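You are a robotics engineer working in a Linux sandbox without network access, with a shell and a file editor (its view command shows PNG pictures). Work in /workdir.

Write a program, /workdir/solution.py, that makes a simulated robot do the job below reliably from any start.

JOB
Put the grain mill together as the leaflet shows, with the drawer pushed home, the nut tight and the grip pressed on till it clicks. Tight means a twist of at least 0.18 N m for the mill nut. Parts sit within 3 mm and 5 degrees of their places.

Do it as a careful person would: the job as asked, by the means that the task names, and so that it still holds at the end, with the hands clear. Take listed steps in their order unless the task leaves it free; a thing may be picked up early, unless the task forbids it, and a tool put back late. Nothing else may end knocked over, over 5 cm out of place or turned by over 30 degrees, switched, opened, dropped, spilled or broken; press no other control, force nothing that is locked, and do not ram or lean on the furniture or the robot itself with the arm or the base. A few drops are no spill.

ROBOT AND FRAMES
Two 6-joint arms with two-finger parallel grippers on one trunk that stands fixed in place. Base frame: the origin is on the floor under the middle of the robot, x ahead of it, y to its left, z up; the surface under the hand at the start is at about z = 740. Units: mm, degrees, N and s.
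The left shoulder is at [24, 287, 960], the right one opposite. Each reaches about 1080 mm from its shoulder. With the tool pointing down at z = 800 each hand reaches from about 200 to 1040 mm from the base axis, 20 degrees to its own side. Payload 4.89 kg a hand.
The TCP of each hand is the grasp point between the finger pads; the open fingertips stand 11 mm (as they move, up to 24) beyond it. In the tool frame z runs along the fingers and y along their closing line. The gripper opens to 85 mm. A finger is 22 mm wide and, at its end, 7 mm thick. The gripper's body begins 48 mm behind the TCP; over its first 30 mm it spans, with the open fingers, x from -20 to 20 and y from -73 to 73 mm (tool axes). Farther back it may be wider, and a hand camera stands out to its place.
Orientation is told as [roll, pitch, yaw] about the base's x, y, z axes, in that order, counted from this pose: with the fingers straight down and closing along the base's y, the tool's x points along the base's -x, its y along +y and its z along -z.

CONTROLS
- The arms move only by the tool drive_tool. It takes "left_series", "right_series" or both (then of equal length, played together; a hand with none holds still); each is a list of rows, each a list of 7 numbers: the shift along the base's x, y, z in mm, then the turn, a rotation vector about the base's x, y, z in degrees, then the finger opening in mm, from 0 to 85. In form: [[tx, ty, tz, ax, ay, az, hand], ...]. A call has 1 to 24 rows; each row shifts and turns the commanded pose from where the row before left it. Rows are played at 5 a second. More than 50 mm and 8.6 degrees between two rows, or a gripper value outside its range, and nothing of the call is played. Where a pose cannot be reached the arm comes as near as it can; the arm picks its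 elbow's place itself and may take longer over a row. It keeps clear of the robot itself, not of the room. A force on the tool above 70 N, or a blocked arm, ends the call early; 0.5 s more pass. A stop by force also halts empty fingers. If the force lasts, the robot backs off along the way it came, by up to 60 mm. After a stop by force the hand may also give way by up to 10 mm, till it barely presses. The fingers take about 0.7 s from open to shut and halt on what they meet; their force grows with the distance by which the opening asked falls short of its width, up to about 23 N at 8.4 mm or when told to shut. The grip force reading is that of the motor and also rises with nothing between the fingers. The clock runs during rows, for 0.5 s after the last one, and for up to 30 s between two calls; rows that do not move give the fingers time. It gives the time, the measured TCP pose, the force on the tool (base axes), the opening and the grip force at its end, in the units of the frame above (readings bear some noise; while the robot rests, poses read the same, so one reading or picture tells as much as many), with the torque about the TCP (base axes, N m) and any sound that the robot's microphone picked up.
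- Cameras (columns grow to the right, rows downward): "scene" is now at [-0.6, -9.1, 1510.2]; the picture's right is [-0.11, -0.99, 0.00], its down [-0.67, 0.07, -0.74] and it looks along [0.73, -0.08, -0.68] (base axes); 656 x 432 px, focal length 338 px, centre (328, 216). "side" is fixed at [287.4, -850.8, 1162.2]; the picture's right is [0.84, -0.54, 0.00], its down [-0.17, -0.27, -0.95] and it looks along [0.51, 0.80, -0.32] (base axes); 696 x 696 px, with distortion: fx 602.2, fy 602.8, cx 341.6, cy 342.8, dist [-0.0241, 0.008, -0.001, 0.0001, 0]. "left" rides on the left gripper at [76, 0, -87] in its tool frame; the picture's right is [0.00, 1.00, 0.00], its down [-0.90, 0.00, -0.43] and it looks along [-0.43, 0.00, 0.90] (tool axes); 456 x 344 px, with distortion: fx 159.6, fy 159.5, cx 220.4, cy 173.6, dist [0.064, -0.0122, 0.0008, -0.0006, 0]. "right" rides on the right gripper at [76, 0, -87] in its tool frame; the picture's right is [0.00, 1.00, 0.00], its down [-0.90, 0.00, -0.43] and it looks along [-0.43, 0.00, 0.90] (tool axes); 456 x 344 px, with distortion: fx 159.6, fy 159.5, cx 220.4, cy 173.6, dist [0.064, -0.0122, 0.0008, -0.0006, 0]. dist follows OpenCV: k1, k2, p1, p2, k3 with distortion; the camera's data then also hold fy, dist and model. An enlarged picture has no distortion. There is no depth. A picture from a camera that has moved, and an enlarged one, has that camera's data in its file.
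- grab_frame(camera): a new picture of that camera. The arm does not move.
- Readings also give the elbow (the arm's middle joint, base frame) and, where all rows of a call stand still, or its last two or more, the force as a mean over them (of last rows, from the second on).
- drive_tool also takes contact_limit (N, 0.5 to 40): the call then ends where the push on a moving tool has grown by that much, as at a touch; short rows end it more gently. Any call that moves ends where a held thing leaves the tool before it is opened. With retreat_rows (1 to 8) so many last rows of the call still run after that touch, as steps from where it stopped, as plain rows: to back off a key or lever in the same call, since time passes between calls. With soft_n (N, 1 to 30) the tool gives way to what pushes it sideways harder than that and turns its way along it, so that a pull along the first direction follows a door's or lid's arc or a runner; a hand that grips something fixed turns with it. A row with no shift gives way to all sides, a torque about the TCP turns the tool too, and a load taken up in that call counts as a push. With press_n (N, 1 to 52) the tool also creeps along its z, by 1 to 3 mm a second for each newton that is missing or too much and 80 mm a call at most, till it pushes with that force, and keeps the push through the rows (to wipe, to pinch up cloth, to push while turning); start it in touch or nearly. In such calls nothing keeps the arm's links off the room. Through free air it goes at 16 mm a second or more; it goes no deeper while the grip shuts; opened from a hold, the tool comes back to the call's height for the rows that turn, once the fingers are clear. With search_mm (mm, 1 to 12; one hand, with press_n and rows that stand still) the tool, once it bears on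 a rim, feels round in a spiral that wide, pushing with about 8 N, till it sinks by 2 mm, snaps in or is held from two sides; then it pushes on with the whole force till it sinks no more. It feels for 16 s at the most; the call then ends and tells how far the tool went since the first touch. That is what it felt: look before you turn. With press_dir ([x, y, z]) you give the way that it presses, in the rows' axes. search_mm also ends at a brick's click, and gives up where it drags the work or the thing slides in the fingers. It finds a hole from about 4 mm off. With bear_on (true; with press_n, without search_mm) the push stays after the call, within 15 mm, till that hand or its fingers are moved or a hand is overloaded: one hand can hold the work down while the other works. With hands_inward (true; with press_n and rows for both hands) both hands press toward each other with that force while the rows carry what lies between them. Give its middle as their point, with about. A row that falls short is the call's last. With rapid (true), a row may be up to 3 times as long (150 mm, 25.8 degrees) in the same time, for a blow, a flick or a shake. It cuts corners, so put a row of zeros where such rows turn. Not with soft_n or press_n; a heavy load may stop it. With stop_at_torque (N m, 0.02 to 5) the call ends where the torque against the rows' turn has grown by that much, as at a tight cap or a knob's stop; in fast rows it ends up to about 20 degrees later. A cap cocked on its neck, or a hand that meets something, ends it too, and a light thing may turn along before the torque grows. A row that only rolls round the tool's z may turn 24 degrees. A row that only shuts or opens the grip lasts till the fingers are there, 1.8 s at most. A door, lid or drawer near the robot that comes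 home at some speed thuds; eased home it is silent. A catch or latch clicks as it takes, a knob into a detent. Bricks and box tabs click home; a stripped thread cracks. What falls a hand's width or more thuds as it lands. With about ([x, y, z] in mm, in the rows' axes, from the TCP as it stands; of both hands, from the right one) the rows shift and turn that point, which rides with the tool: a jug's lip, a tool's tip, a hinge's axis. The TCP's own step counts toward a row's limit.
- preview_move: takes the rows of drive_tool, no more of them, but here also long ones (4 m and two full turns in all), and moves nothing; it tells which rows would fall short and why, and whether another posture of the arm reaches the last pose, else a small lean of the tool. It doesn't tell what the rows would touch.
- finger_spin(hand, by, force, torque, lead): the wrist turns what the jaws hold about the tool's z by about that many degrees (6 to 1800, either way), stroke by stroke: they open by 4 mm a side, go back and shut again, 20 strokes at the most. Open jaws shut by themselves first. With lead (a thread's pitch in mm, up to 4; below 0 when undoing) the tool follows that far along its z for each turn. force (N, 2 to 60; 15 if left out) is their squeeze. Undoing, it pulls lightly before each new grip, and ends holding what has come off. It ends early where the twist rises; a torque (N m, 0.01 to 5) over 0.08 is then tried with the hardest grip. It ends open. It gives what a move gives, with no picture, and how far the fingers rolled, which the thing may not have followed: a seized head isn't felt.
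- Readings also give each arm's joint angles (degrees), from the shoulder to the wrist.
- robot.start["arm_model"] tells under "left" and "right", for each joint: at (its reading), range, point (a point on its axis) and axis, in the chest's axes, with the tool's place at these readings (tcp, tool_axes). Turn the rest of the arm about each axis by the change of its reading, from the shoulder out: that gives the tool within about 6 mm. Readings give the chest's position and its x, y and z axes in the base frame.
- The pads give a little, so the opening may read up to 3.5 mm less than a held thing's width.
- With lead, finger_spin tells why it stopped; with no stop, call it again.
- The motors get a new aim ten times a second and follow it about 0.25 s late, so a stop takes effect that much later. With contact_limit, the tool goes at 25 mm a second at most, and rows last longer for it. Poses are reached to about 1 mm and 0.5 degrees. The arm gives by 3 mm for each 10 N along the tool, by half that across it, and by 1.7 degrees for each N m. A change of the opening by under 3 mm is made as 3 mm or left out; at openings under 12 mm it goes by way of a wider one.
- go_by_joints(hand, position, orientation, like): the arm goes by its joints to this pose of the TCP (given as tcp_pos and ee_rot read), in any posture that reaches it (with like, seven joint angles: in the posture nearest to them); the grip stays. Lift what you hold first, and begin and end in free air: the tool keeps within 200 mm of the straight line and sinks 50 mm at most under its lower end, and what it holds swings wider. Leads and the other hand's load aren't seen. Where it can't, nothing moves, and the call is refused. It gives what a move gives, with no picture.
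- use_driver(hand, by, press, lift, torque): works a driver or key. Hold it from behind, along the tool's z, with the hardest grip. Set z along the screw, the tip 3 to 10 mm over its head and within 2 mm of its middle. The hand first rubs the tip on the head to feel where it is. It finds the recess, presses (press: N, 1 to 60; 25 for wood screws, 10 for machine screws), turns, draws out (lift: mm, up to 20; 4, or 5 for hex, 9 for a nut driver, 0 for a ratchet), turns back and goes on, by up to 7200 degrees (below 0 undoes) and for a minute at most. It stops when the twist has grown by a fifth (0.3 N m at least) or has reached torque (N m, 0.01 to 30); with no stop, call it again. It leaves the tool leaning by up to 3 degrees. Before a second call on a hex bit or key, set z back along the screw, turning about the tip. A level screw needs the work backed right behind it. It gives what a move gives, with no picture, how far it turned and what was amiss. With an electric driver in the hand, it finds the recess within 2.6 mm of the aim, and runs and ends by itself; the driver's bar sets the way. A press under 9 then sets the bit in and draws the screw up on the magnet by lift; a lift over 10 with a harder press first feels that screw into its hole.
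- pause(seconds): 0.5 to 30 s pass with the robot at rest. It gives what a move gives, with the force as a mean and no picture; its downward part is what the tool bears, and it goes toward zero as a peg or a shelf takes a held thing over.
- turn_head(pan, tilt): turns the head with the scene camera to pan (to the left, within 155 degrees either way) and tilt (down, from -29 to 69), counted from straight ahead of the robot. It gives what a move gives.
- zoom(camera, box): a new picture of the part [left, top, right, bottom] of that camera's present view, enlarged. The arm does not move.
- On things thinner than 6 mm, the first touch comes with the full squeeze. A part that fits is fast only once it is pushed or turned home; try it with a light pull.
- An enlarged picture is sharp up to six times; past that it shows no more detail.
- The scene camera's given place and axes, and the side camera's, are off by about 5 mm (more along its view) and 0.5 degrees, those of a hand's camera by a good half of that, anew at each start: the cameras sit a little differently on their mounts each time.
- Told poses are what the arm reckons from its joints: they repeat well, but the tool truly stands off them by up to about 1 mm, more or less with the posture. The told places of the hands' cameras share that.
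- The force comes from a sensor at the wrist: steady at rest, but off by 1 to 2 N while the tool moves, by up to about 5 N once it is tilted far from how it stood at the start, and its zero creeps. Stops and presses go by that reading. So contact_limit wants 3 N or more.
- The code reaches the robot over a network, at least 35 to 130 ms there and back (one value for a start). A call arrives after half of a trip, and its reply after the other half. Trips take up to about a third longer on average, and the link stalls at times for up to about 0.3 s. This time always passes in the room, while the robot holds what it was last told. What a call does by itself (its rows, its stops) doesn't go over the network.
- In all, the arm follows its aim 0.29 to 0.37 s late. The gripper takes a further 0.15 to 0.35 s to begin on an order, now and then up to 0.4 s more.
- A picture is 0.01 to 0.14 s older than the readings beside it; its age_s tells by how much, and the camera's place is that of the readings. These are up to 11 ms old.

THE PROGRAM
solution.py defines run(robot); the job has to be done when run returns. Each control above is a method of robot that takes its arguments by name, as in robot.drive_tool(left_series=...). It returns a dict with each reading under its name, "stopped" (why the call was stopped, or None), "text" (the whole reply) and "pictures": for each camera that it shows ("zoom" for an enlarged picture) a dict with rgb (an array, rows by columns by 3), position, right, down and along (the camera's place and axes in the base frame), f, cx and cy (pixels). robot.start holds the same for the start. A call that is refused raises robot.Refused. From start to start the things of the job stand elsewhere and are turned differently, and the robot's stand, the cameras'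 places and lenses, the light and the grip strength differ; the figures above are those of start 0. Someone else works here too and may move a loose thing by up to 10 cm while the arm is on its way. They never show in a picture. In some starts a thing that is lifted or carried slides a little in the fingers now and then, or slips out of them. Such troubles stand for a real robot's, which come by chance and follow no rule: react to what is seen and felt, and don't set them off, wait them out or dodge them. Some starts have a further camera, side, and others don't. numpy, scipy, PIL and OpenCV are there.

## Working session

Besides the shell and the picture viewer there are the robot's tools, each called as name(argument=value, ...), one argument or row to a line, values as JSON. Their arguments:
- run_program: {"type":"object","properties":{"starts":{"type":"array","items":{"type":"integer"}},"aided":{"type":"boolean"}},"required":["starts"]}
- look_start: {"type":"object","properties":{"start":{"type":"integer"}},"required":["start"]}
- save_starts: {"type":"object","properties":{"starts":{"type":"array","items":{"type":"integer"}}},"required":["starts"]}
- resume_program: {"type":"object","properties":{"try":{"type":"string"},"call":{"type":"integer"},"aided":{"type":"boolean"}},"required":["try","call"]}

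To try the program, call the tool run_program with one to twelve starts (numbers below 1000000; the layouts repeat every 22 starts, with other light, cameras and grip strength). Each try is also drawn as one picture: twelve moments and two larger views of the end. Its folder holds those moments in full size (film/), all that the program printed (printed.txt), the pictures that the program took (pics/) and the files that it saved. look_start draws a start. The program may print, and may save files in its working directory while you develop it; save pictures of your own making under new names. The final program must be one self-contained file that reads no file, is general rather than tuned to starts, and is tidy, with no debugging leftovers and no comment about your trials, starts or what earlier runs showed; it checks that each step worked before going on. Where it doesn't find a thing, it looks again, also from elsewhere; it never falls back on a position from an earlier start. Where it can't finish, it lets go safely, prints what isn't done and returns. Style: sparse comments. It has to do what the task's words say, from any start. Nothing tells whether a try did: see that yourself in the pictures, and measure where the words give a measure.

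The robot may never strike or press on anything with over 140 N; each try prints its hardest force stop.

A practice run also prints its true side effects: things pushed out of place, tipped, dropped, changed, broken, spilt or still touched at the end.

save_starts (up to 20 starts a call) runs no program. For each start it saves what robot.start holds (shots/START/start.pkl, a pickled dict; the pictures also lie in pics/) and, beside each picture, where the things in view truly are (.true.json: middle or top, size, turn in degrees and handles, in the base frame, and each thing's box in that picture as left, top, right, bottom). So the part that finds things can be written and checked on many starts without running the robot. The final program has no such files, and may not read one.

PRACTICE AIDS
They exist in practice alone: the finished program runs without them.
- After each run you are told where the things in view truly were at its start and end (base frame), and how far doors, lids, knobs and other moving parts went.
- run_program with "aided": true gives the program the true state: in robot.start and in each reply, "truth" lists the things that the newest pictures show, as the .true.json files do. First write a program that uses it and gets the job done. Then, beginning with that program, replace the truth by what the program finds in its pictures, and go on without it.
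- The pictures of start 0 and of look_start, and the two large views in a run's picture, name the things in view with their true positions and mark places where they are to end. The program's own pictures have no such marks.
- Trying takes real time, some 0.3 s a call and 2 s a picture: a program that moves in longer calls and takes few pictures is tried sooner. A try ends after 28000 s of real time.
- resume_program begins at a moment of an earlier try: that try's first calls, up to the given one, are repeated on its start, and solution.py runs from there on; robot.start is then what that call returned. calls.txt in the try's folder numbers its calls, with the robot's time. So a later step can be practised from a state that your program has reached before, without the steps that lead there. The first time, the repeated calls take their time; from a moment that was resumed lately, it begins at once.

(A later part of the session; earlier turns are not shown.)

```bash
cd /workdir; cat src/ee_grasp.py src/f_cell.py
```

```text
# ---------------------------------------------------------------- grasps

Grasp = namedtuple('Grasp', 'frame settled width opening cost')


def pinches(sites, width, gap, leans, depths, sides=(0,), cost=0.0, best_lean=0, per_lean=1 / 15, offsets=(0,)):
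    """Grasps that close along each site's y: leaning about that line, tipped across it, and with the fingertips
    some depth beyond the site and some way beside it. A tipped grasp settles into the square one as it closes."""
    for site, lean, side, depth, offset in itertools.product(sites, leans, sides, depths, offsets):
        tool = turn('y', lean) @ DOWN @ shift(offset, 0, depth - fingertip(width))
        yield Grasp(site @ turn('x', side) @ tool, site @ tool, width, min(85, width + gap),
                    cost + abs(abs(lean) - best_lean) * per_lean + abs(side) / 3 + (max(depths) - depth) / 6)


def around(site, step=20):
    return [turn('z', a) @ site for a in range(0, 360, step)]


def both_ways(site):
    return [site, site @ turn('z', 180)]


def by_hub(depth, tip, cost):
    for spin, width, extra in ((26, 31, 0), (-26, 31, 0), (0, 33.5, 2)):
        yield from pinches(both_ways(shift(z=4) @ turn('z', spin)), width, 18, range(-30, 31, 10), (depth,),
                           range(-tip, tip + 1, 5), cost + extra)


TIPPED = (0, -6, 6, -12, 12)
GRASPS = {
    'drawer': [*pinches([T for x in (-23, 23) for T in both_ways(shift(x, -3.8, 33))], 7.6, 18, (0,), (9,), TIPPED),
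               *pinches(both_ways(shift(0, -3.8, 46)), 7.6, 18, (0, -12, 12, -24, 24, -36, 36), (7.3,), TIPPED, 4)],
    'bed stone': [*pinches(around(turn('z', 15) @ shift(z=16), 30), 58, 20, (-40, 43), (8,), best_lean=43),
                  *pinches(around(shift(z=16), 30), 58, 20, (-40, 43), (8,), cost=1.5, best_lean=43)],
    'runner': [*pinches(around(shift(z=58)), 23.6, 24, (0, -12, 12, -24, 24, -36, 36), (18,))],
    'hopper': [*pinches([T for site in both_ways(shift(0, 51, 87)) for T in around(site)], 4.5, 20,
                        (0, -10, 10, -20, 20), (7, 10))],
    'crank': [*by_hub(3, 5, 2), *by_hub(6, 15, 0.8), *by_hub(9, 15, 0.3), *by_hub(11, 15, 0)],
    'washer': [*pinches(around(shift(z=1.9), 15), 25.6, 16, (0, -10, 10), (5.5, 8.5)),
               *pinches(around(shift(z=1.9), 15), 25.6, 12, (0, -10, 10), (-1.5, 0.5), (0, -8, 8, -16, 16), cost=3)],
    'nut': [*pinches(around(shift(z=10.6)), 30, 18, (0,), (3, 5, 7, 9))],
    'grip': [*pinches(both_ways(shift(z=29)), 30, 18, [a for b in range(30, 100, 8) for a in (b, -b)], (6, 9, 12),
                      best_lean=50)]}
PIN_GRASPS = [*pinches(both_ways(shift(CRANK_THROW, 0, 22)), 7.2, 24, (0, -15, 15, -30, 30), (6,))]
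SHAFT_GRASPS = [*pinches(around(shift(z=112), 10), 7.8, 34, (-42, 42), (12,), best_lean=42)]


def spare(sites, width, gap, least, most, depths):
    leans = [sign * lean for lean in range(least, most + 1, 10) for sign in (1, -1)]
    return [*pinches(sites, width, gap, leans, depths, cost=1, per_lean=0)]


def endwise(length, depths):
    """Grasps that close along a round part's axis."""
    sites = [T for site in both_ways(np.eye(4)) for T in around(shift(z=length / 2) @ turn('x', 90) @ site, 10)]
    return [*pinches(sites, length, 14, (0,), depths, (0, -12, 12), cost=4)]


def by_crank_arm():
    """Grasps of the crank by its edges, at the arm or the weight, and by its faces."""
    def sites(site, leans):
        return [T for lean in leans for T in both_ways(site @ turn('y', lean))]

    across = [*range(-40, 41, 10), *range(140, 221, 10)]
    for x, width, leans in ((32, 21, across), (46, 20, across), (60, 18.5, range(-40, 221, 10)),
                            (-48, 41.6, range(-130, -49, 10))):
        yield from pinches(sites(shift(x, 0, 4), leans), width, 14, (0,), (1, 3, 8), cost=abs(x) / 3)
    for x in (0, 22, 40):
        yield from pinches(sites(shift(x, 0, 4) @ turn('x', 90), across), 7.8, 14, (0,), (2, 8), TIPPED, 5 + x / 3)


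# Grasps that only serve to set a part aside or to turn it over.
SPARE_GRASPS = {
    'drawer': spare([T for x in (-55, 55) for T in both_ways(shift(x, -3.8, 22))], 7.6, 18, 180, 180, (12,))
    + spare([T for x in (-39.7, 39.7) for T in both_ways(shift(x, 45, 36) @ turn('z', 90))], 4.8, 20, 0, 50, (9,)),
    'bed stone': spare(around(shift(z=6)) + around(shift(z=14)), 58, 16, 0, 180, (7,)) + endwise(20, (-12,)),
    'runner': spare(around(shift(z=50)), 23.6, 20, 40, 100, (10,)),
    'hopper': spare(around(shift(z=24)), 76.2, 9, 70, 180, (9,)),
    'crank': spare(both_ways(shift(z=4)), 33.2, 14, 120, 180, (4, 8)) + [*by_hub(1, 5, 14), *by_crank_arm()],
    'washer': spare(around(shift(z=1.9)), 25.6, 14, 40, 140, (6,)) + endwise(3.8, (-3,))
    + [*pinches(around(shift(z=1.9), 15), 25.6, 10, (-35, -22, 22, 35), (-1, 0), cost=5, offsets=(-7, 7))],
    'nut': spare(around(shift(z=7)) + around(shift(z=11)), 30, 14, 10, 180, (3, 7)) + endwise(16, (2,)),
    'grip': spare(around(shift(z=29)), 30, 14, 20, 180, (3, 8)) + endwise(41.5, (3, 6))}


@lru_cache(None)
def all_grasps(name):
    """Every grasp of a part, and for tight corners variations of them: off centre, with the fingers barely open."""
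    usual, rng, tight = GRASPS[name] + SPARE_GRASPS[name], np.random.default_rng(0), []
    for k in rng.integers(len(usual), size=4000):
        g, (spin, x, z, lean) = usual[k], rng.uniform((-10, -6, -2, -5), (10, 6, 1, 5))
        spin, off = turn('z', spin * (name in ROUND)), shift(x, 0, z) @ turn('y', lean)
        opening = min(g.opening, g.width + 8)
        tight.append(Grasp(spin @ g.frame @ off, spin @ g.settled @ off, g.width, opening, g.cost + 10 - 3 * z))
    return usual + tight
# ---------------------------------------------------------------- what stands where

PARTS = ('drawer', 'bed stone', 'runner', 'hopper', 'crank', 'washer', 'nut', 'grip')
SOUGHT = ('board:1', 'board:2', 'leaflet', 'hopper', 'drawer', 'runner', 'bed stone', 'rests', 'crank', 'nut', 'grip',
          'washer')
SEATS = {'drawer': shift(0, -49.3, 13.5), 'bed stone': shift(z=84), 'runner': shift(z=104.5), 'hopper': shift(z=81),
         'crank': shift(z=180.2), 'washer': shift(z=188.2), 'nut': shift(z=192), 'grip': shift(CRANK_THROW, 0, 188.2)}
UNKNOWN = Shape().box(0, 900, -800, 800, 0, SHAFT_TOP + 5, 'dark').box(180, 900, -800, 800, 0, 270, 'dark').done(200)
SURE = 0.3
MOUNT_SPREAD = (3, 3, 4, 0.3, 0.3, 0.3)


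def shape_of(name):
    return SHAPES[name.split(':')[0]]


class Cell:
    """The robot, and where each thing is believed to be."""

    def __init__(self, robot):
        self.robot, self.reading = robot, robot.start
        self.mounts = {'left': np.eye(4), 'right': np.eye(4)}
        self.hands = [Hand(self, side) for side in self.mounts]
        self.poses, self.fitted, self.unexplored, self.sounds = {}, [], shift(500, 0, TABLE), ''
        self.unsure, self.lost, self.missed = set(), {}, []
        # A choice among no candidates or a pose out of reach ends in a ValueError or LookupError.
        self.troubles = Setback, robot.Refused, ValueError, LookupError
        self.rounds = itertools.cycle([(0, 250, 0), (50, 120, -20), (-60, 400, 20)])

    def call(self, name, **arguments):
        self.reading = getattr(self.robot, name)(**arguments)
        self.sounds += str(self.reading.get('heard', ''))
        if self.reading.get('heard'): log('HEARD', self.reading['heard'])  # DEV
        return self.reading

    def note(self, name, pose):
        """Notes a thing's new pose; the housing takes the fitted parts along."""
        for part in self.fitted * (name == 'housing'):
            self.poses[part] = pose @ inverse(self.poses[name]) @ self.poses[part]
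        self.poses[name] = pose

    def lose(self, name, how, seen_last):
        """Forgets a part's pose. `lost` lists where it went missing, and then where it seemed to be but was not."""
        self.poses.pop(name, None)
        self.lost.setdefault(name, []).append(apply(seen_last, LOOKS[name].anchor))
        self.unsure.add(name)
        raise Setback(f'the {name} {how}')

    def require(self, name):
        if name not in self.poses:
            del self.lost.get(name, [])[1:]
            raise Setback(f'the {name} is not to be seen')

    @property
    def front(self):
        """Where the table's near edge is at the most, judging by the boards on it."""
        return max([T[0, 3] - 420 for name, T in self.poses.items() if name.startswith('board')], default=430)

    def on_mill(self, name):
        return name in self.poses and apply(self.poses[name], shape_of(name).cloud)[:, 2].min() > TABLE + 60

    def things(self, *but):
        return [(shape_of(name), T) for name, T in self.poses.items() if name not in but]

    def relief(self, *but):
        return Relief(self.things(*but) + ([] if self.unexplored is None else [(UNKNOWN, self.unexplored)]))

    def supported(self, name, pose, sight=-UP):
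        """A part's pose, moved along a line of sight until the part just rests on what is under it."""
        points, relief = apply(pose, SHAPES[name].cloud), Relief(self.things(name))
        if points[:, 2].min() > TABLE + 60:
            return pose
        floors = np.array([relief.under(points + offset) for offset in ring(3, 6)])
        floors[floors > points[:, 2].min() + 12] = TABLE
        rise = np.clip(0, (floors.min(0) - points[:, 2]).max(), (floors.max(0) - points[:, 2]).max())
        return shift(*sight * rise / sight[2]) @ pose if abs(rise) < 10 else pose

    def scan(self):
        """Pictures of the table from two places for each hand; each scan has other places."""
        x, y, spin = next(self.rounds)
        shots = []
        for hand in self.hands:
            for ahead, lean in ((590 + x, 0), (830 + min(x, 0), -12)):
                attitude = turn('z', spin * hand.outward) @ turn('y', lean) @ DOWN
                hand.travel(shift(ahead, y * hand.outward, 1075) @ attitude)
                shots.append(hand.tiles())
        return shots

    def circle(self, point):
        """Overviews of a place from four sides."""
        overviews, relief = [], self.relief()
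        for spin in next(self.rounds)[2] + np.array([45, 135, -135, -45]):
            T = shift(*point[:2], 1075) @ turn('z', spin) @ shift(-54) @ DOWN
            costs = [hand.strain(T[None], relief, [85])[0] + hand.parked for hand in self.hands]
            if np.isfinite(min(costs)):
                hand = self.hands[np.argmin(costs)]
                hand.travel(T)
                views = hand.tiles()
                self.devviews += views  # DEV
                overviews.append(Overview(views))
        return overviews

    def calibrate(self, hand):
        """Corrects the hand camera's mount from looks at the housing with the wrist turned many ways."""
        shape, relief = SHAPES['housing'], self.relief()
        target, sight = apply(self.poses['housing'], (0, 0, 70)), turn('y', -18)[:3, 2]
        stances = []
        for spin, lean, side in itertools.product(range(0, 360, 20), range(-40, 41, 20), (-25, 0, 25)):
            T = turn('z', spin) @ turn('x', side) @ turn('y', lean) @ DOWN
            ray, eye = T[:3, :3] @ sight, apply(T, CAMERA[:3, 3])
            if ray[2] < -0.68:
                stances.append(shift(*target + ray * (1015 + eye[2] - target[2]) / ray[2] - eye) @ T)
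        stances = np.array(stances)
        roomy = relief.room(placed(stances, Gripper.at(85).points)) >= 20
        stances = stances[hand.reaches(stances, relief, 8) & roomy]
        turns = np.einsum('aij,bij->ab', stances[:, :3, :3], stances[:, :3, :3])
        chosen = [int(turns.sum(1).argmin())]
        while len(chosen) < 5:
            chosen.append(int(turns[:, chosen].max(1).argmin()))
        views = []
        for T in sorted(stances[chosen], key=lambda T: hand.arm.joints(T)[5]):
            hand.travel(T)
            views += hand.view_of(apply(self.poses['housing'], shape.cloud))
        results = []
        for spin in range(0, 360, 90):
            self.mounts[hand.side] = np.eye(4)
            pose, share = fit(shape, self.poses['housing'] @ turn('z', spin), views, (5, 5, 0.1, 0.02, 0.02, 2),
                              (5, 4, 3, 2, 1.2, 0.8, 0.5, 0.5), self.things('housing'), mount_spread=MOUNT_SPREAD)
            results.append((share, pose, self.mounts[hand.side]))
        share, self.poses['housing'], self.mounts[hand.side] = best_of(results)
        snap('calibrate', views, [(shape, self.poses['housing'])])  # DEV
        log('calibrate', hand.side, round(share, 2), self.mounts[hand.side][:3, 3].round(1), err('housing', self.poses['housing']))  # DEV
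        if share < 0.6:
            self.mounts[hand.side] = np.eye(4)
            raise Setback('the housing is not where it was')

    def allowed(self, name, places):
        """Which of the places a thing could be at."""
        x, y, z = places.T
        if name.startswith('board'):
            boards = [T[:3, 3] for key, T in self.poses.items() if key.startswith('board') and key != name]
            return np.all([np.linalg.norm(places - board, axis=1) > 200 for board in boards] + [z < TABLE + 1], 0)
        if name == 'leaflet':
            return (z < TABLE + 1) & (x > self.poses['housing'][0, 3])
        rules = [np.hypot(x - p[0], y - p[1]) > 20 for p in self.lost.get(name, [])[1:][-4:]]
        if 'leaflet' in self.poses:
            rules.append((np.abs(apply(inverse(self.poses['leaflet']), places)[:, :2]) > (210, 95)).any(1))
        return np.all(rules + [np.abs(y) < 640, x < self.front + 790], 0)

    def seek(self, name, overviews):
        """The pose of a thing that agrees best with the overviews, and how well."""
        if name == 'rests':
            boards = [T for key, T in self.poses.items() if key.startswith('board')]
            fits = [fit(SHAPES[name], T @ turn('z', a), overviews, [0.01] * 6, (1.5,), self.things(name))
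                    for T in boards for a in (0, 180)]
            return best_of([(0.0, None)] + [(share, pose) for pose, share in fits])
        carried = self.fitted * (name == 'housing')
        arguments = name.split(':')[0], overviews, self.things(name, *carried), partial(self.allowed, name)
        score, pose = search(*arguments)
        if name in self.unsure or (name in PARTS and score < SURE):
            self.unsure.add(name)
            for lie in range(1, len(ATTITUDES[name])):
                agreed, other = search(*arguments, lie)
                # A washer on its rim is unlikely, and any straight edge resembles one.
                score, pose = best_of([(score, pose), (agreed * (0.7 if name == 'washer' else 1), other)])
        if carried and score:
            # Under its parts the housing looks alike from all four sides.
            pose = pose @ turn('z', 90 * round(twist_between(pose, self.poses[name])[2] / 90))
        return score, pose

    def hunt(self, name, overviews, guess):
        """Like `seek`, with more looks at where a part went missing; it may lie any way up, or on its seat."""
        near, others = self.lost[name][0], self.things(name)
        overviews = overviews + self.circle(near)
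        snap('circle_' + name, self.devviews, []); pickle.dump((name, self.lost[name], dict(self.poses)), open(f"rummage_{STATE['n']:03d}.pkl", 'wb'))  # DEV
        results = [self.seek(name, overviews), rummage(name, overviews, others, partial(self.allowed, name), near)]
        if guess is not None:
            results.append(judge(SHAPES[name], guess, overviews, others, ON_FLOOR))
        if PARTS.index(name) == len(self.fitted):
            seats = [shift(z=z) @ self.poses['housing'] @ SEATS[name] for z in (0, 5, 10)]
            seated = [judge(SHAPES[name], T, overviews, others, (1.5, 1.5, 2, 2, 2, 4)) for T in seats]
            results += [(score, pose) for score, pose in seated if score > 1.4 * SURE]
        for s_, p_ in results: log('rummage', name, round(s_, 2), err(name, p_), p_ is not None and round(angle_between(p_[:3, 2], UP)))  # DEV
        return best_of(results)

    def find(self, name, overviews):
        """Notes where a thing shows in the overviews: where it was, or else wherever it agrees best."""
        score, pose = 0.0, None
        if name in self.poses:
            score, pose = judge(shape_of(name), self.poses[name], overviews, self.things(name), ON_FLOOR)
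            log('still', name, round(score, 2), err(name, pose))  # DEV
        if score < 1.4 * SURE or name in self.unsure:
            score, pose = best_of([(score, pose), self.seek(name, overviews)])
            log('find', name, round(score, 2), err(name, pose))  # DEV
        if name in self.lost:
            score, pose = self.hunt(name, overviews, pose)
        if score > SURE:
            self.note(name, self.supported(name, pose) if name in PARTS else pose)

    def take_stock(self, shots, names):
        overviews = [Overview(views) for views in shots]
        self.devviews = [view for views in shots for view in views]; snap('scan', self.devviews, [])  # DEV
        for name in sorted(names, key=lambda name: name in self.lost):
            self.find(name, overviews)
        self.require('housing')

    def explore(self):
        """The first look over the table; until it is done, the arms keep above whatever may stand there."""
        shots = self.scan()
        self.take_stock(shots, ['housing'])
        self.unexplored = shift(self.poses['housing'][0, 3] - 120, 0, TABLE)
        for hand in self.hands[::-1]:
            self.calibrate(hand)
        self.take_stock(shots, SOUGHT)
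        for _ in range(2):
            missing = [name for name in SOUGHT if name not in self.poses]
            if set(missing) - {'rests'}:
                self.take_stock(self.scan(), missing)
        self.unexplored = None

    def survey(self):
        """Looks over the table again for everything that is not yet part of the mill."""
        loose = [name for name in SOUGHT if name not in self.fitted and not self.on_mill(name)]
        self.take_stock(self.scan(), ['housing'] + loose)
```

```bash
cd /workdir; cat src/g_work.py
```

```text
# ---------------------------------------------------------------- taking and placing

SEEN = 0.45
FURROWS_SHOW = 0.09


class Way:
    """Where a part is to go: the grasps that may be used, the poses in which it may end, the offset from which it
    comes in, and how far above the end the fingers may stop."""

    def __init__(self, grasps, ends, back, short=0.0):
        self.grasps, self.ends, self.back, self.short = grasps, ends, back, short

    def choices(self, hold, width):
        return self.ends, np.zeros(len(self.ends))


class WayAside(Way):
    """To one of some open spots, as near the right way up as the grasp allows; the part topples the rest."""

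    def __init__(self, name, spots):
        super().__init__(all_grasps(name), None, UP * 40)
        self.name = name
        self.spots = np.array([shift(*spot) @ turn('z', a) for spot in spots for a in range(0, 360, 20)])

    def choices(self, hold, width):
        shape, usual, ends, costs = SHAPES[self.name], ATTITUDES[self.name][0], [], []
        tilts = [turn('y', lean) for lean in range(-90, 91, 10)]
        tilts += [turn('x', side) @ turn('y', lean) for side in (-28, 28) for lean in (-25, 0, 25)]
        for T in [usual] + [tilt @ DOWN @ hold for tilt in tilts]:
            T = resting(shape, shift(*-apply(T, shape.middle)) @ T)
            drop = max(3 - apply(T @ inverse(hold), Gripper.at(width).points)[:, 2].min(), 0)
            if drop < 25:
                ends += list(self.spots @ shift(z=drop) @ T)
                costs += [askew(self.name, T) / 8 + drop / 4] * len(self.spots)
        return np.array(ends), np.array(costs)


def askew(name, pose):
    """By how many degrees a part is off its usual tilt."""
    off = abs(angle_between(pose[:3, 2], UP) - angle_between(ATTITUDES[name][0][:3, 2], UP))
    return min(off, 180 - off) if name == 'washer' else off


def best_fit(shape, starts, *arguments):
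    return max((fit(shape, T, *arguments) for T in starts), key=lambda result: result[1])


def squared(name, pose):
    """A lying round part's pose, turned about its axis so that its y is level."""
    lying = name in (*ROUND, 'runner') and abs(pose[2, 2]) < 0.9
    return pose @ turn('z', heading(-pose[2, :3])) if lying else pose


def flipped(pose):
    """A stone's pose with its faces swapped."""
    return pose @ shift(z=20) @ turn('x', 180)


def calmed(name, pose, pivot):
    """The nearest pose in which the part could rest on a level floor, turned about a point of its own."""
    up = max((pose[:3, :3] @ attitude[2, :3] for attitude in ATTITUDES[name]), key=lambda v: v[2])
    righting = unit(np.cross(up, UP)) * angle_between(up, UP)
    return nudged(pose, np.r_[0, 0, 0, righting], apply(pose, pivot))


class Worker(Cell):
    """Plans, takes and carries."""

    def place_costs(self, hand, hold, width, way, relief, leeway=0.0):
        ends, cost = way.choices(hold, width)
        tools, ease = ends @ inverse(hold), leeway * unit(way.back)
        cost[~hand.reaches(tools @ shift(z=3 * leeway - 45), relief)] = np.inf
        for offset, openings in ((UP * way.short + ease, [width, width + 8]), (way.back - ease, [width])):
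            able = np.isfinite(cost)
            cost[able] += hand.strain(shift(*offset) @ tools[able], relief, openings)
        return cost

    def pick_costs(self, hand, grasps, pose, relief):
        at = pose @ np.array([g.frame for g in grasps])
        turned = 3 - np.einsum('nij,ij->n', at[:, :3, :3], hand.pose[:3, :3])
        cost = np.array([g.cost for g in grasps]) + np.where(at[:, 2, 2] < -0.3, turned / 10, np.inf)
        for T in self.missed:
            cost += 8 * (np.linalg.norm(at[:, :3, 3] - T[:3, 3], axis=1) < 14) * (abs(at[:, :3, 1] @ T[:3, 1]) > 0.85)
        for width, opening in {(g.width, g.opening) for g in grasps}:
            sized = np.array([(g.width, g.opening) == (width, opening) for g in grasps])
            for poses in (at, at @ shift(z=-20), at @ shift(z=-45), shift(z=25) @ at):
                shut = poses is at
                able = np.flatnonzero(np.isfinite(cost) & sized)
                cost[able] += hand.strain(poses[able], relief, [opening] + [width] * shut) * (1 if shut else 0.2)
        return cost

    def plan(self, name, way, hands=None, without=None):
        """The hand and grasp that take the part most easily from where it is to the end of the way, if any do."""
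        relief, least, best = self.relief(name, without), np.inf, (None, None)
        any_spin = isinstance(way, WayAside) and name in (*ROUND, 'runner')
        for hand in hands or self.hands:
            picks, known = self.pick_costs(hand, way.grasps, self.poses[name], relief) + 0.3 * hand.parked, {}
            for k in np.argsort(picks):
                if picks[k] >= least or len(known) == 80:
                    break
                grasp, hold = way.grasps[k], inverse(way.grasps[k].settled)
                kind = tuple(hold[:3, 2:].round(2).flat) if any_spin else k
                if kind not in known:
                    known[kind] = self.place_costs(hand, hold, grasp.width, way, relief).min()
                if picks[k] + known[kind] < least:
                    least, best = picks[k] + known[kind], (hand, grasp)
        log('plan', name, type(way).__name__, round(least, 1), best[0] and best[0].side, best[1] and ((self.poses[name] @ best[1].frame)[:3, 2].round(2), inverse(best[1].frame)[:3, 3].round(0), round(best[1].cost, 1)))  # DEV
        return best

    def stances(self, hand, poses, points, things):
        """Those of the poses that are clear, with how well each shows the points."""
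        relief, poses, points = self.relief(), np.array(poses), points[::max(1, len(points) // 40)]
        clear = hand.reaches(poses, relief, 1) & (relief.room(placed(poses, hand.body())) >= 10)
        return [(hand.sees(T, points, things).mean(), T) for T in poses[clear]]

    def upper_half(self, name):
        points = apply(self.poses[name], SHAPES[name].cloud)
        return points[np.argsort(-points[:, 2])[:len(points) // 2]]

    def aside(self, hand, name, near):
        """A list with the place beside and above `near` that shows a part best; empty if none is clear."""
        offsets = [offset + UP * rise for offset in ring(75, 8) for rise in (25, 70)] + [-near[:3, 2] * 60]
        poses = [shift(*offset) @ near for offset in offsets]
        stances = self.stances(hand, poses, self.upper_half(name), self.things(name))
        return [T for _, T in sorted(stances, key=lambda r: distance(r[1], hand.pose) / 2000 - r[0])[:1]]

    def inspect(self, name):
        """Looks at a part from above, from two sides, to learn how it lies."""
        points = self.upper_half(name)
        top = np.r_[points[:, :2].mean(0), points[:, 2].max()]
        hands = sorted(self.hands, key=lambda hand: distance(hand.perch, self.poses[name]))
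        for lean, hand in itertools.product((0, -20, -35), hands):
            poses = [shift(*top) @ turn('y', lean) @ turn('z', a) @ DOWN @ shift(10, 0, -back)
                     for a in range(0, 360, 30) for back in (55, 110, 170)]
            stances = [(sight - T[2, 3] / 400, T) for sight, T in self.stances(hand, poses, points, self.things(name))]
            pairs = [(a + b, A, B) for (a, A), (b, B) in itertools.combinations(stances, 2)
                     if 80 < np.linalg.norm(twist_between(A, B)) < 130]
            if pairs:
                hand.set_fingers(85)
                self.study(hand, name, best_of(pairs)[1:])
                break
        self.unsure.discard(name)

    def has_tube(self, name):
        """Whether the runner's tube shows on a stone, seen at a slant from two sides."""
        pose, others = self.poses[name], self.things('runner', 'bed stone')
        pose = flipped(pose) if pose[2, 2] < -0.7 else pose
        points, stances = apply(pose, SHAPES['runner'].cloud), []
        hand = min(self.hands, key=lambda hand: distance(hand.perch, pose))
        for offset in ring(250, 12):
            poses = [shift(*(pose[:3, 3] + offset)[:2], 1075) @ turn('z', a) @ shift(76) @ DOWN
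                     for a in range(-120, 121, 30)]
            stances += [(sight - abs(heading(-T[:3, 0])) / 900, T)
                        for sight, T in self.stances(hand, poses, points, others)]
        views = []
        for T in best_of((a + b - distance(A, B) / 3000, A, B) for (a, A), (b, B) in itertools.combinations(stances, 2)
                         if distance(A, B) > 250)[1:]:
            hand.travel(T)
            views += hand.view_of(points, 25)
        starts = [pose] + [shift(z=z) @ calmed('runner', pose, (0, 0, 20)) for z in (0, 7)]
        pose = best_fit(SHAPES['runner'], starts, views, (4, 4, 3, 3, 3, 10), (4, 3, 2, 1.2), others)[0]
        share = best_fit(TUBE, [pose @ turn('z', a) for a in (0, 20, 40)], views, (1.5, 1.5, 1.5, 1, 1, 10),
                         (2, 1.2, 0.8), others)[1]
        log('tube', name, round(share, 2), err('runner', pose)); snap('tube', views, [(SHAPES['runner'], pose)])  # DEV
        return share > 0.5

    def take_stock(self, shots, names):
        """The stones look alike from above; they change names if each one belies its own."""
        super().take_stock(shots, names)
        stones = [name for name in ('runner', 'bed stone') if name in self.poses]
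        if 'bed stone' in names and 'bed stone' in self.poses: self.has_tube('bed stone')  # DEV
        if 'bed stone' in names and all(self.has_tube(name) != (name == 'runner') for name in stones):
            for name, pose in [(name, self.poses.pop(name)) for name in stones]:
                self.poses['bed stone' if name == 'runner' else 'runner'] = flipped(pose) if pose[2, 2] < -0.7 else pose
            self.unsure |= {'runner', 'bed stone'}

    def refit(self, name, views):
        """Fits a loose part to close views, from more starts if one does not settle it."""
        shape, pose, others = SHAPES[name], self.poses[name], self.things(name)
        middle = apply(pose, shape.middle)
        sight = unit(sum(unit(middle - view.pose[:3, 3]) for view in views))

        def best(starts, tilt):
            fits = [fit(shape, T, views, (4, 4, 3, tilt, tilt, 5 if len(turns_for(name, T, 180)) > 1 else 0.01),
                        (3, 2, 1.2, 0.7, 0.5), others) for T in starts]
            found, share = max(fits, key=lambda result: result[1])
            return squared(name, found), share

        starts = [pose @ turn('z', a) for a in ((0, 20, 40) if name == 'runner' else (0,))]
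        if name == 'nut' or (name in self.unsure and name in ROUND):
            lies = [turn('z', a) @ T @ shift(*-shape.middle) for T in ATTITUDES[name] for a in turns_for(name, T, 30)]
            floor = apply(pose, shape.cloud)[:, 2].min()
            starts += [shift(*middle[:2], floor) @ resting(shape, T) for T in lies]
        found, share = best(starts, 4)
        if share < 0.65:
            found, share = best([found] + [shift(*d) @ pose for d in (-9 * sight, 9 * sight, *ring(5, 4))], 4)
        calm, calm_share = best([calmed(name, found, shape.middle)], 0.01)
        log('refit', name, round(share, 2), round(calm_share, 2), round(angle_between(found[:3, 2], UP), 1))  # DEV
        if calm_share > share - 0.05:
            found, share = calm, calm_share
        if name == 'bed stone':
            found = self.furrowed(found, views)
        return self.supported(name, found, sight), share

    @staticmethod
    def furrowed(pose, views):
        """Of the bed stone's pose and its flipped twin, the one that has the furrows where they show."""
        twins = [pose, flipped(pose)]
        _, k, view = best_of((unit(view.pose[:3, 3] - pose[:3, 3]) @ T[:3, 2], k, view)
                             for k, T in enumerate(twins) for view in views)
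        log('furrows', k, round(furrows_aligned(twins[k], [view])[1], 3))  # DEV
        return squared('bed stone', twins[k if furrows_aligned(twins[k], [view])[1] > FURROWS_SHOW else 1 - k])

    def study(self, hand, name, stances, views=()):
        """Looks at a loose part from each stance and corrects its pose; returns all the views."""
        shape, views, found = SHAPES[name], list(views), self.poses[name]
        for T in stances:
            hand.travel(T)
            latest = hand.view_of(apply(self.poses[name], shape.cloud), 25 if name in self.unsure else 12)
            views += latest
            found, share = self.refit(name, views) if latest else (found, 0.0)
            still = fit(shape, found, latest, (1, 1, 1, 0.01, 0.01, 0.01), (1.5, 0.8), self.things(name))[1]
            log('study', name, round(share, 2), round(still, 2), 'moved', (apply(found, shape.middle) - apply(self.poses[name], shape.middle)).round(1), 'tilt', round(angle_between(found[:3, 2], UP), 1), err(name, found))  # DEV
            snap('study_' + name, views, [(shape, found)])  # DEV
            if min(share, still) < SEEN:
                self.lose(name, 'is not where it was', self.poses[name])
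        self.poses[name] = found
        return views

    def find_slot(self, hand, views):
        """Turns the bed stone's pose so that its x runs along the slot; returns whether a mouth of it showed."""
        name = 'bed stone'
        pose, others, relief = furrows_aligned(self.poses[name], views)[0], self.things(name), self.relief()
        mouths = np.array([pose @ turn('z', a) @ shift(29.1, 0, 3) for a in range(0, 360, 30)])
        places = ((-38, 0, 0, 75), (-25, 20, 0, 75), (-25, 0, 70, 75), (-25, 0, -70, 75), (0, -30, 120, 70),
                  (0, -30, -120, 70), (-38, 0, 0, 150), (-20, 0, 110, 130), (-20, 0, -110, 130))
        stances = np.array([shift(*pose[:3, 3]) @ turn('z', a) @ turn('y', lean) @ DOWN @ shift(x, y, -back)
                            for a in range(0, 360, 20) for lean, x, y, back in places])
        stances = stances[hand.reaches(stances, relief, 3) & (relief.room(placed(stances, hand.body())) >= 10)]
        shows = np.zeros((len(stances), 6))
        for k, T in enumerate(stances):
            facing = np.einsum('ij,ij->i', unit(apply(T, CAMERA[:3, 3]) - mouths[:, :3, 3]), mouths[:, :3, 0])
            shows[k] = (facing * hand.sees(T, mouths[:, :3, 3], others, 1)).reshape(2, 6).max(0)
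        dark, shown = np.zeros(6), np.zeros(6)
        for _ in range(4):
            gain = np.maximum(np.minimum(shows, 0.6) - shown, 0).sum(1)
            if gain.max(initial=0) < 0.1:
                break
            k = np.argmax(gain - np.array([np.linalg.norm(twist_between(T, hand.pose)) for T in stances]) / 400)
            hand.travel(stances[k])
            for view in hand.view_of(apply(pose, SHAPES[name].cloud), 4):
                near = fit(SHAPES[name], pose, [view], (1, 1, 1, 0.01, 0.01, 0.01), (1.2, 0.7, 0.4), others)[0]
                seen, facing = notch_evidence(near, view, others)
                dark = np.where(facing > shown, seen, dark)
                log('notch', seen, facing, shows[k])  # DEV
                snap('notch', [view], [(SHAPES[name], near)])  # DEV
            shown = np.maximum(shown, shows[k])
            if dark.max() > 0.28:
                break
        self.poses[name] = pose @ turn('z', 30 * np.argmax(dark))
        log('slot', dark, err(name, self.poses[name]))  # DEV
        return np.diff(np.sort(dark))[-1] > (0.15 if shown.min() < 0.4 else 0.06)

    def close_on(self, hand, name, grasp):
        """Moves in and shuts the fingers; returns where the intended grasp lies in the tool's frame."""
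        at, gripper = self.poses[name] @ grasp.frame, Gripper.at(grasp.width)
        tips = apply(at, gripper.points[gripper.is_finger])
        # A grasp close to the floor takes its height from a touch.
        low = (tips[:, 2] - self.relief(name).under(tips)).min() < (4 if name == 'washer' else 2.5)
        deeper = UP * -5 * low
        hand.settle(at @ shift(z=-32))
        if hand.feel(at[:3, 2] * 26, 5, 4) or hand.feel(at[:3, 3] + deeper - hand.pose[:3, 3], 4, 1.2):
            if (inverse(at) @ hand.pose)[2, 3] < -3:
                hand.slide(at[:3, 2] * -45)
                raise Setback(f'the fingers met something on the way to the {name}')
            hand.slide(UP * 1.2)
        hand.set_fingers(0)
        log('closed', name, hand.width, hand.read('grip_force'), hand.read('force'), (hand.pose[:3, 3] - at[:3, 3]).round(1))  # DEV
        if not -4.5 < hand.width - grasp.width < 3:
            hand.withdraw(grasp.opening)
            raise Setback(f'the fingers did not close on the {name}')
        return inverse(hand.pose) @ at

    def line_up(self, hand, name, way, views):
        """Brings the open hand before a part, looking again after each large move; returns the grasp, if any."""
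        for _ in range(3):
            grasp = self.plan(name, way, [hand])[1]
            if grasp is None:
                break
            if abs(hand.opening - grasp.opening) > 1:
                hand.set_fingers(grasp.opening)
            before = self.poses[name] @ grasp.frame @ shift(z=-45)
            if not alike(before, hand.pose, 12, 25):
                views = self.study(hand, name, [before], views)
            if alike(before, self.poses[name] @ grasp.frame @ shift(z=-45), 6, 6):
                return grasp
        return None

    def take(self, name, way, slot=False):
        """Takes a part up in a grasp that suits the way; returns the hand, or None if there is no such grasp."""
        if name in self.unsure:
            self.inspect(name)
        hand, grasp = self.plan(name, way)
        if hand is None or (slot and askew(name, self.poses[name]) > 20):
            return None
        hand.set_fingers(grasp.opening)
        before = self.poses[name] @ grasp.frame @ shift(z=-45)
        views = self.study(hand, name, [*self.aside(hand, name, before), before])
        if slot and not self.find_slot(hand, views):
            return None
        grasp = self.line_up(hand, name, way, views)
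        if grasp is None:
            return None
        self.missed.append(self.poses[name] @ grasp.frame)
        try:
            miss = self.close_on(hand, name, grasp)
        except Setback:
            self.unsure.add(name)
            if self.on_mill(name):
                self.lose(name, 'was not between the fingers', self.poses[name])
            raise
        hand.holds, hand.held_width = name, hand.width
        hand.hold = shift(miss[0, 3], 0, miss[2, 3]) @ inverse(grasp.settled)
        self.lost.pop(name, None)
        pose, mill = self.poses.pop(name), self.poses['housing']
        threaded = np.hypot(*(pose - mill)[:2, 3]) < 6
        hand.slide(UP * (mill[2, 3] + SHAFT_TOP + 15 - pose[2, 3] if threaded else 25), 5)
        log('lifted', hand.width, hand.read('force'), hand.read('moment'))  # DEV
        self.check_load(hand)
        self.missed.clear()
        return hand

    def check_load(self, hand):
        """Measures how the part sits in the fingers."""
        shape, tool = SHAPES[hand.holds], hand.pose
        expected = tool @ hand.hold
        views = hand.view_of(apply(expected, shape.cloud), 12)
        arguments = views, (1.5, 0.7, 1.5, 2, 4, 2), (2, 1.2, 0.7, 0.4), self.things(), tool[:3, :3]
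        pose, share = fit(shape, expected, *arguments)
        for spins in ((0,), (-26, -13, 13, 26) * (hand.holds == 'crank')):
            if share < 0.7:
                slides = itertools.product((-5, 0, 5), (-4, 0, 4, 9), (-10, 0, 10), spins)
                starts = [tool @ shift(x, 0, z) @ turn('y', a) @ hand.hold @ turn('z', b) for x, z, a, b in slides]
                pose, share = best_fit(shape, [pose] + starts, *arguments)
        if hand.holds in ROUND:
            pose = pose @ turn('z', -twist_between(np.eye(4), inverse(expected) @ pose)[2])
        if hand.holds == 'bed stone':
            aligned, contrast = furrows_aligned(pose, views)
            pose = aligned if contrast > FURROWS_SHOW else pose
        log('load', hand.holds, round(share, 2), (apply(inverse(tool) @ pose, shape.middle) - apply(hand.hold, shape.middle)).round(2), twist_between(hand.hold, inverse(tool) @ pose).round(1), err(hand.holds, pose))  # DEV
        snap('load_' + hand.holds, views, [(shape, pose)])  # DEV
        if share < SEEN:
            self.unsure.add(hand.holds)
            raise Setback(f'the {hand.holds} has shifted in the fingers')
        hand.hold = inverse(tool) @ pose

    def best_end(self, hand, way):
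        """The index of the way's end that suits the held part best."""
        cost = self.place_costs(hand, hand.hold, hand.held_width, way, self.relief(), 3.0)
        ends = way.choices(hand.hold, hand.held_width)[0]
        roll = hand.arm.joints(ends @ inverse(hand.hold))[:, 5] - hand.arm.joints(hand.pose)[5]
        cost += np.nan_to_num(np.abs(roll)) / 200
        if np.isinf(cost.min()):
            raise Setback(f'the {hand.holds} cannot be placed from this grasp')
        return np.argmin(cost)

    def let_go(self, hand, gap=14):
        name, hand.holds = hand.holds, None
        self.poses[name] = hand.pose @ hand.hold
        hand.withdraw(hand.held_width + gap)

    def way_aside(self, name):
        """To the roomiest spot on each side of the table's near part."""
        taken = cKDTree(np.argwhere(self.relief(name).height[::4, ::4] > TABLE + 1) * 4 * Relief.CELL + Relief.ORIGIN)
        best = []
        for hand in self.hands:
            spots = np.array([(max(self.front + 170, 480) + x, y * hand.outward)
                              for x in range(0, 200, 20) for y in range(40, 460, 20)])
            room = np.minimum(taken.query(spots)[0] - SHAPES[name].radius, 90)
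            remote = np.linalg.norm(spots - (600, 260 * hand.outward), axis=1)
            best.append((*spots[np.argmax(room - remote / 10)], TABLE))
        return WayAside(name, best)

    def put_down(self, hand):
        """Lowers the held part onto an open spot by touch."""
        name, way = hand.holds, self.way_aside(hand.holds)
        end = way.choices(hand.hold, hand.held_width)[0][self.best_end(hand, way)]
        goal = end @ inverse(hand.hold)
        hand.travel(shift(*way.back) @ goal)
        hand.sink(goal[2, 3] - 15)
        self.let_go(hand)
        log('put down', name, self.poses[name][:3, 3], 'askew', round(askew(name, end)), 'tool', goal[:3, 2], (hand.pose @ shift(z=45) - goal)[:3, 3].round(1))  # DEV
        if askew(name, end) > 8:
            self.unsure.add(name)

    def set_aside(self, name):
        """Moves a part to an open spot and rights it, or else moves a loose part that hems it in."""
        self.require(name)
        loose = [other for other in PARTS if other in self.poses and other not in self.fitted]
        for other in sorted(loose, key=lambda other: distance(self.poses[other], self.poses[name]))[:4]:
            if other == name or self.plan(name, self.way_aside(name), without=other)[0]:
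                hand = self.take(other, self.way_aside(other))
                if hand:
                    self.put_down(hand)
                    return self.survey() if other in self.unsure else None
        self.lose(name, 'cannot be reached', self.poses[name])
```

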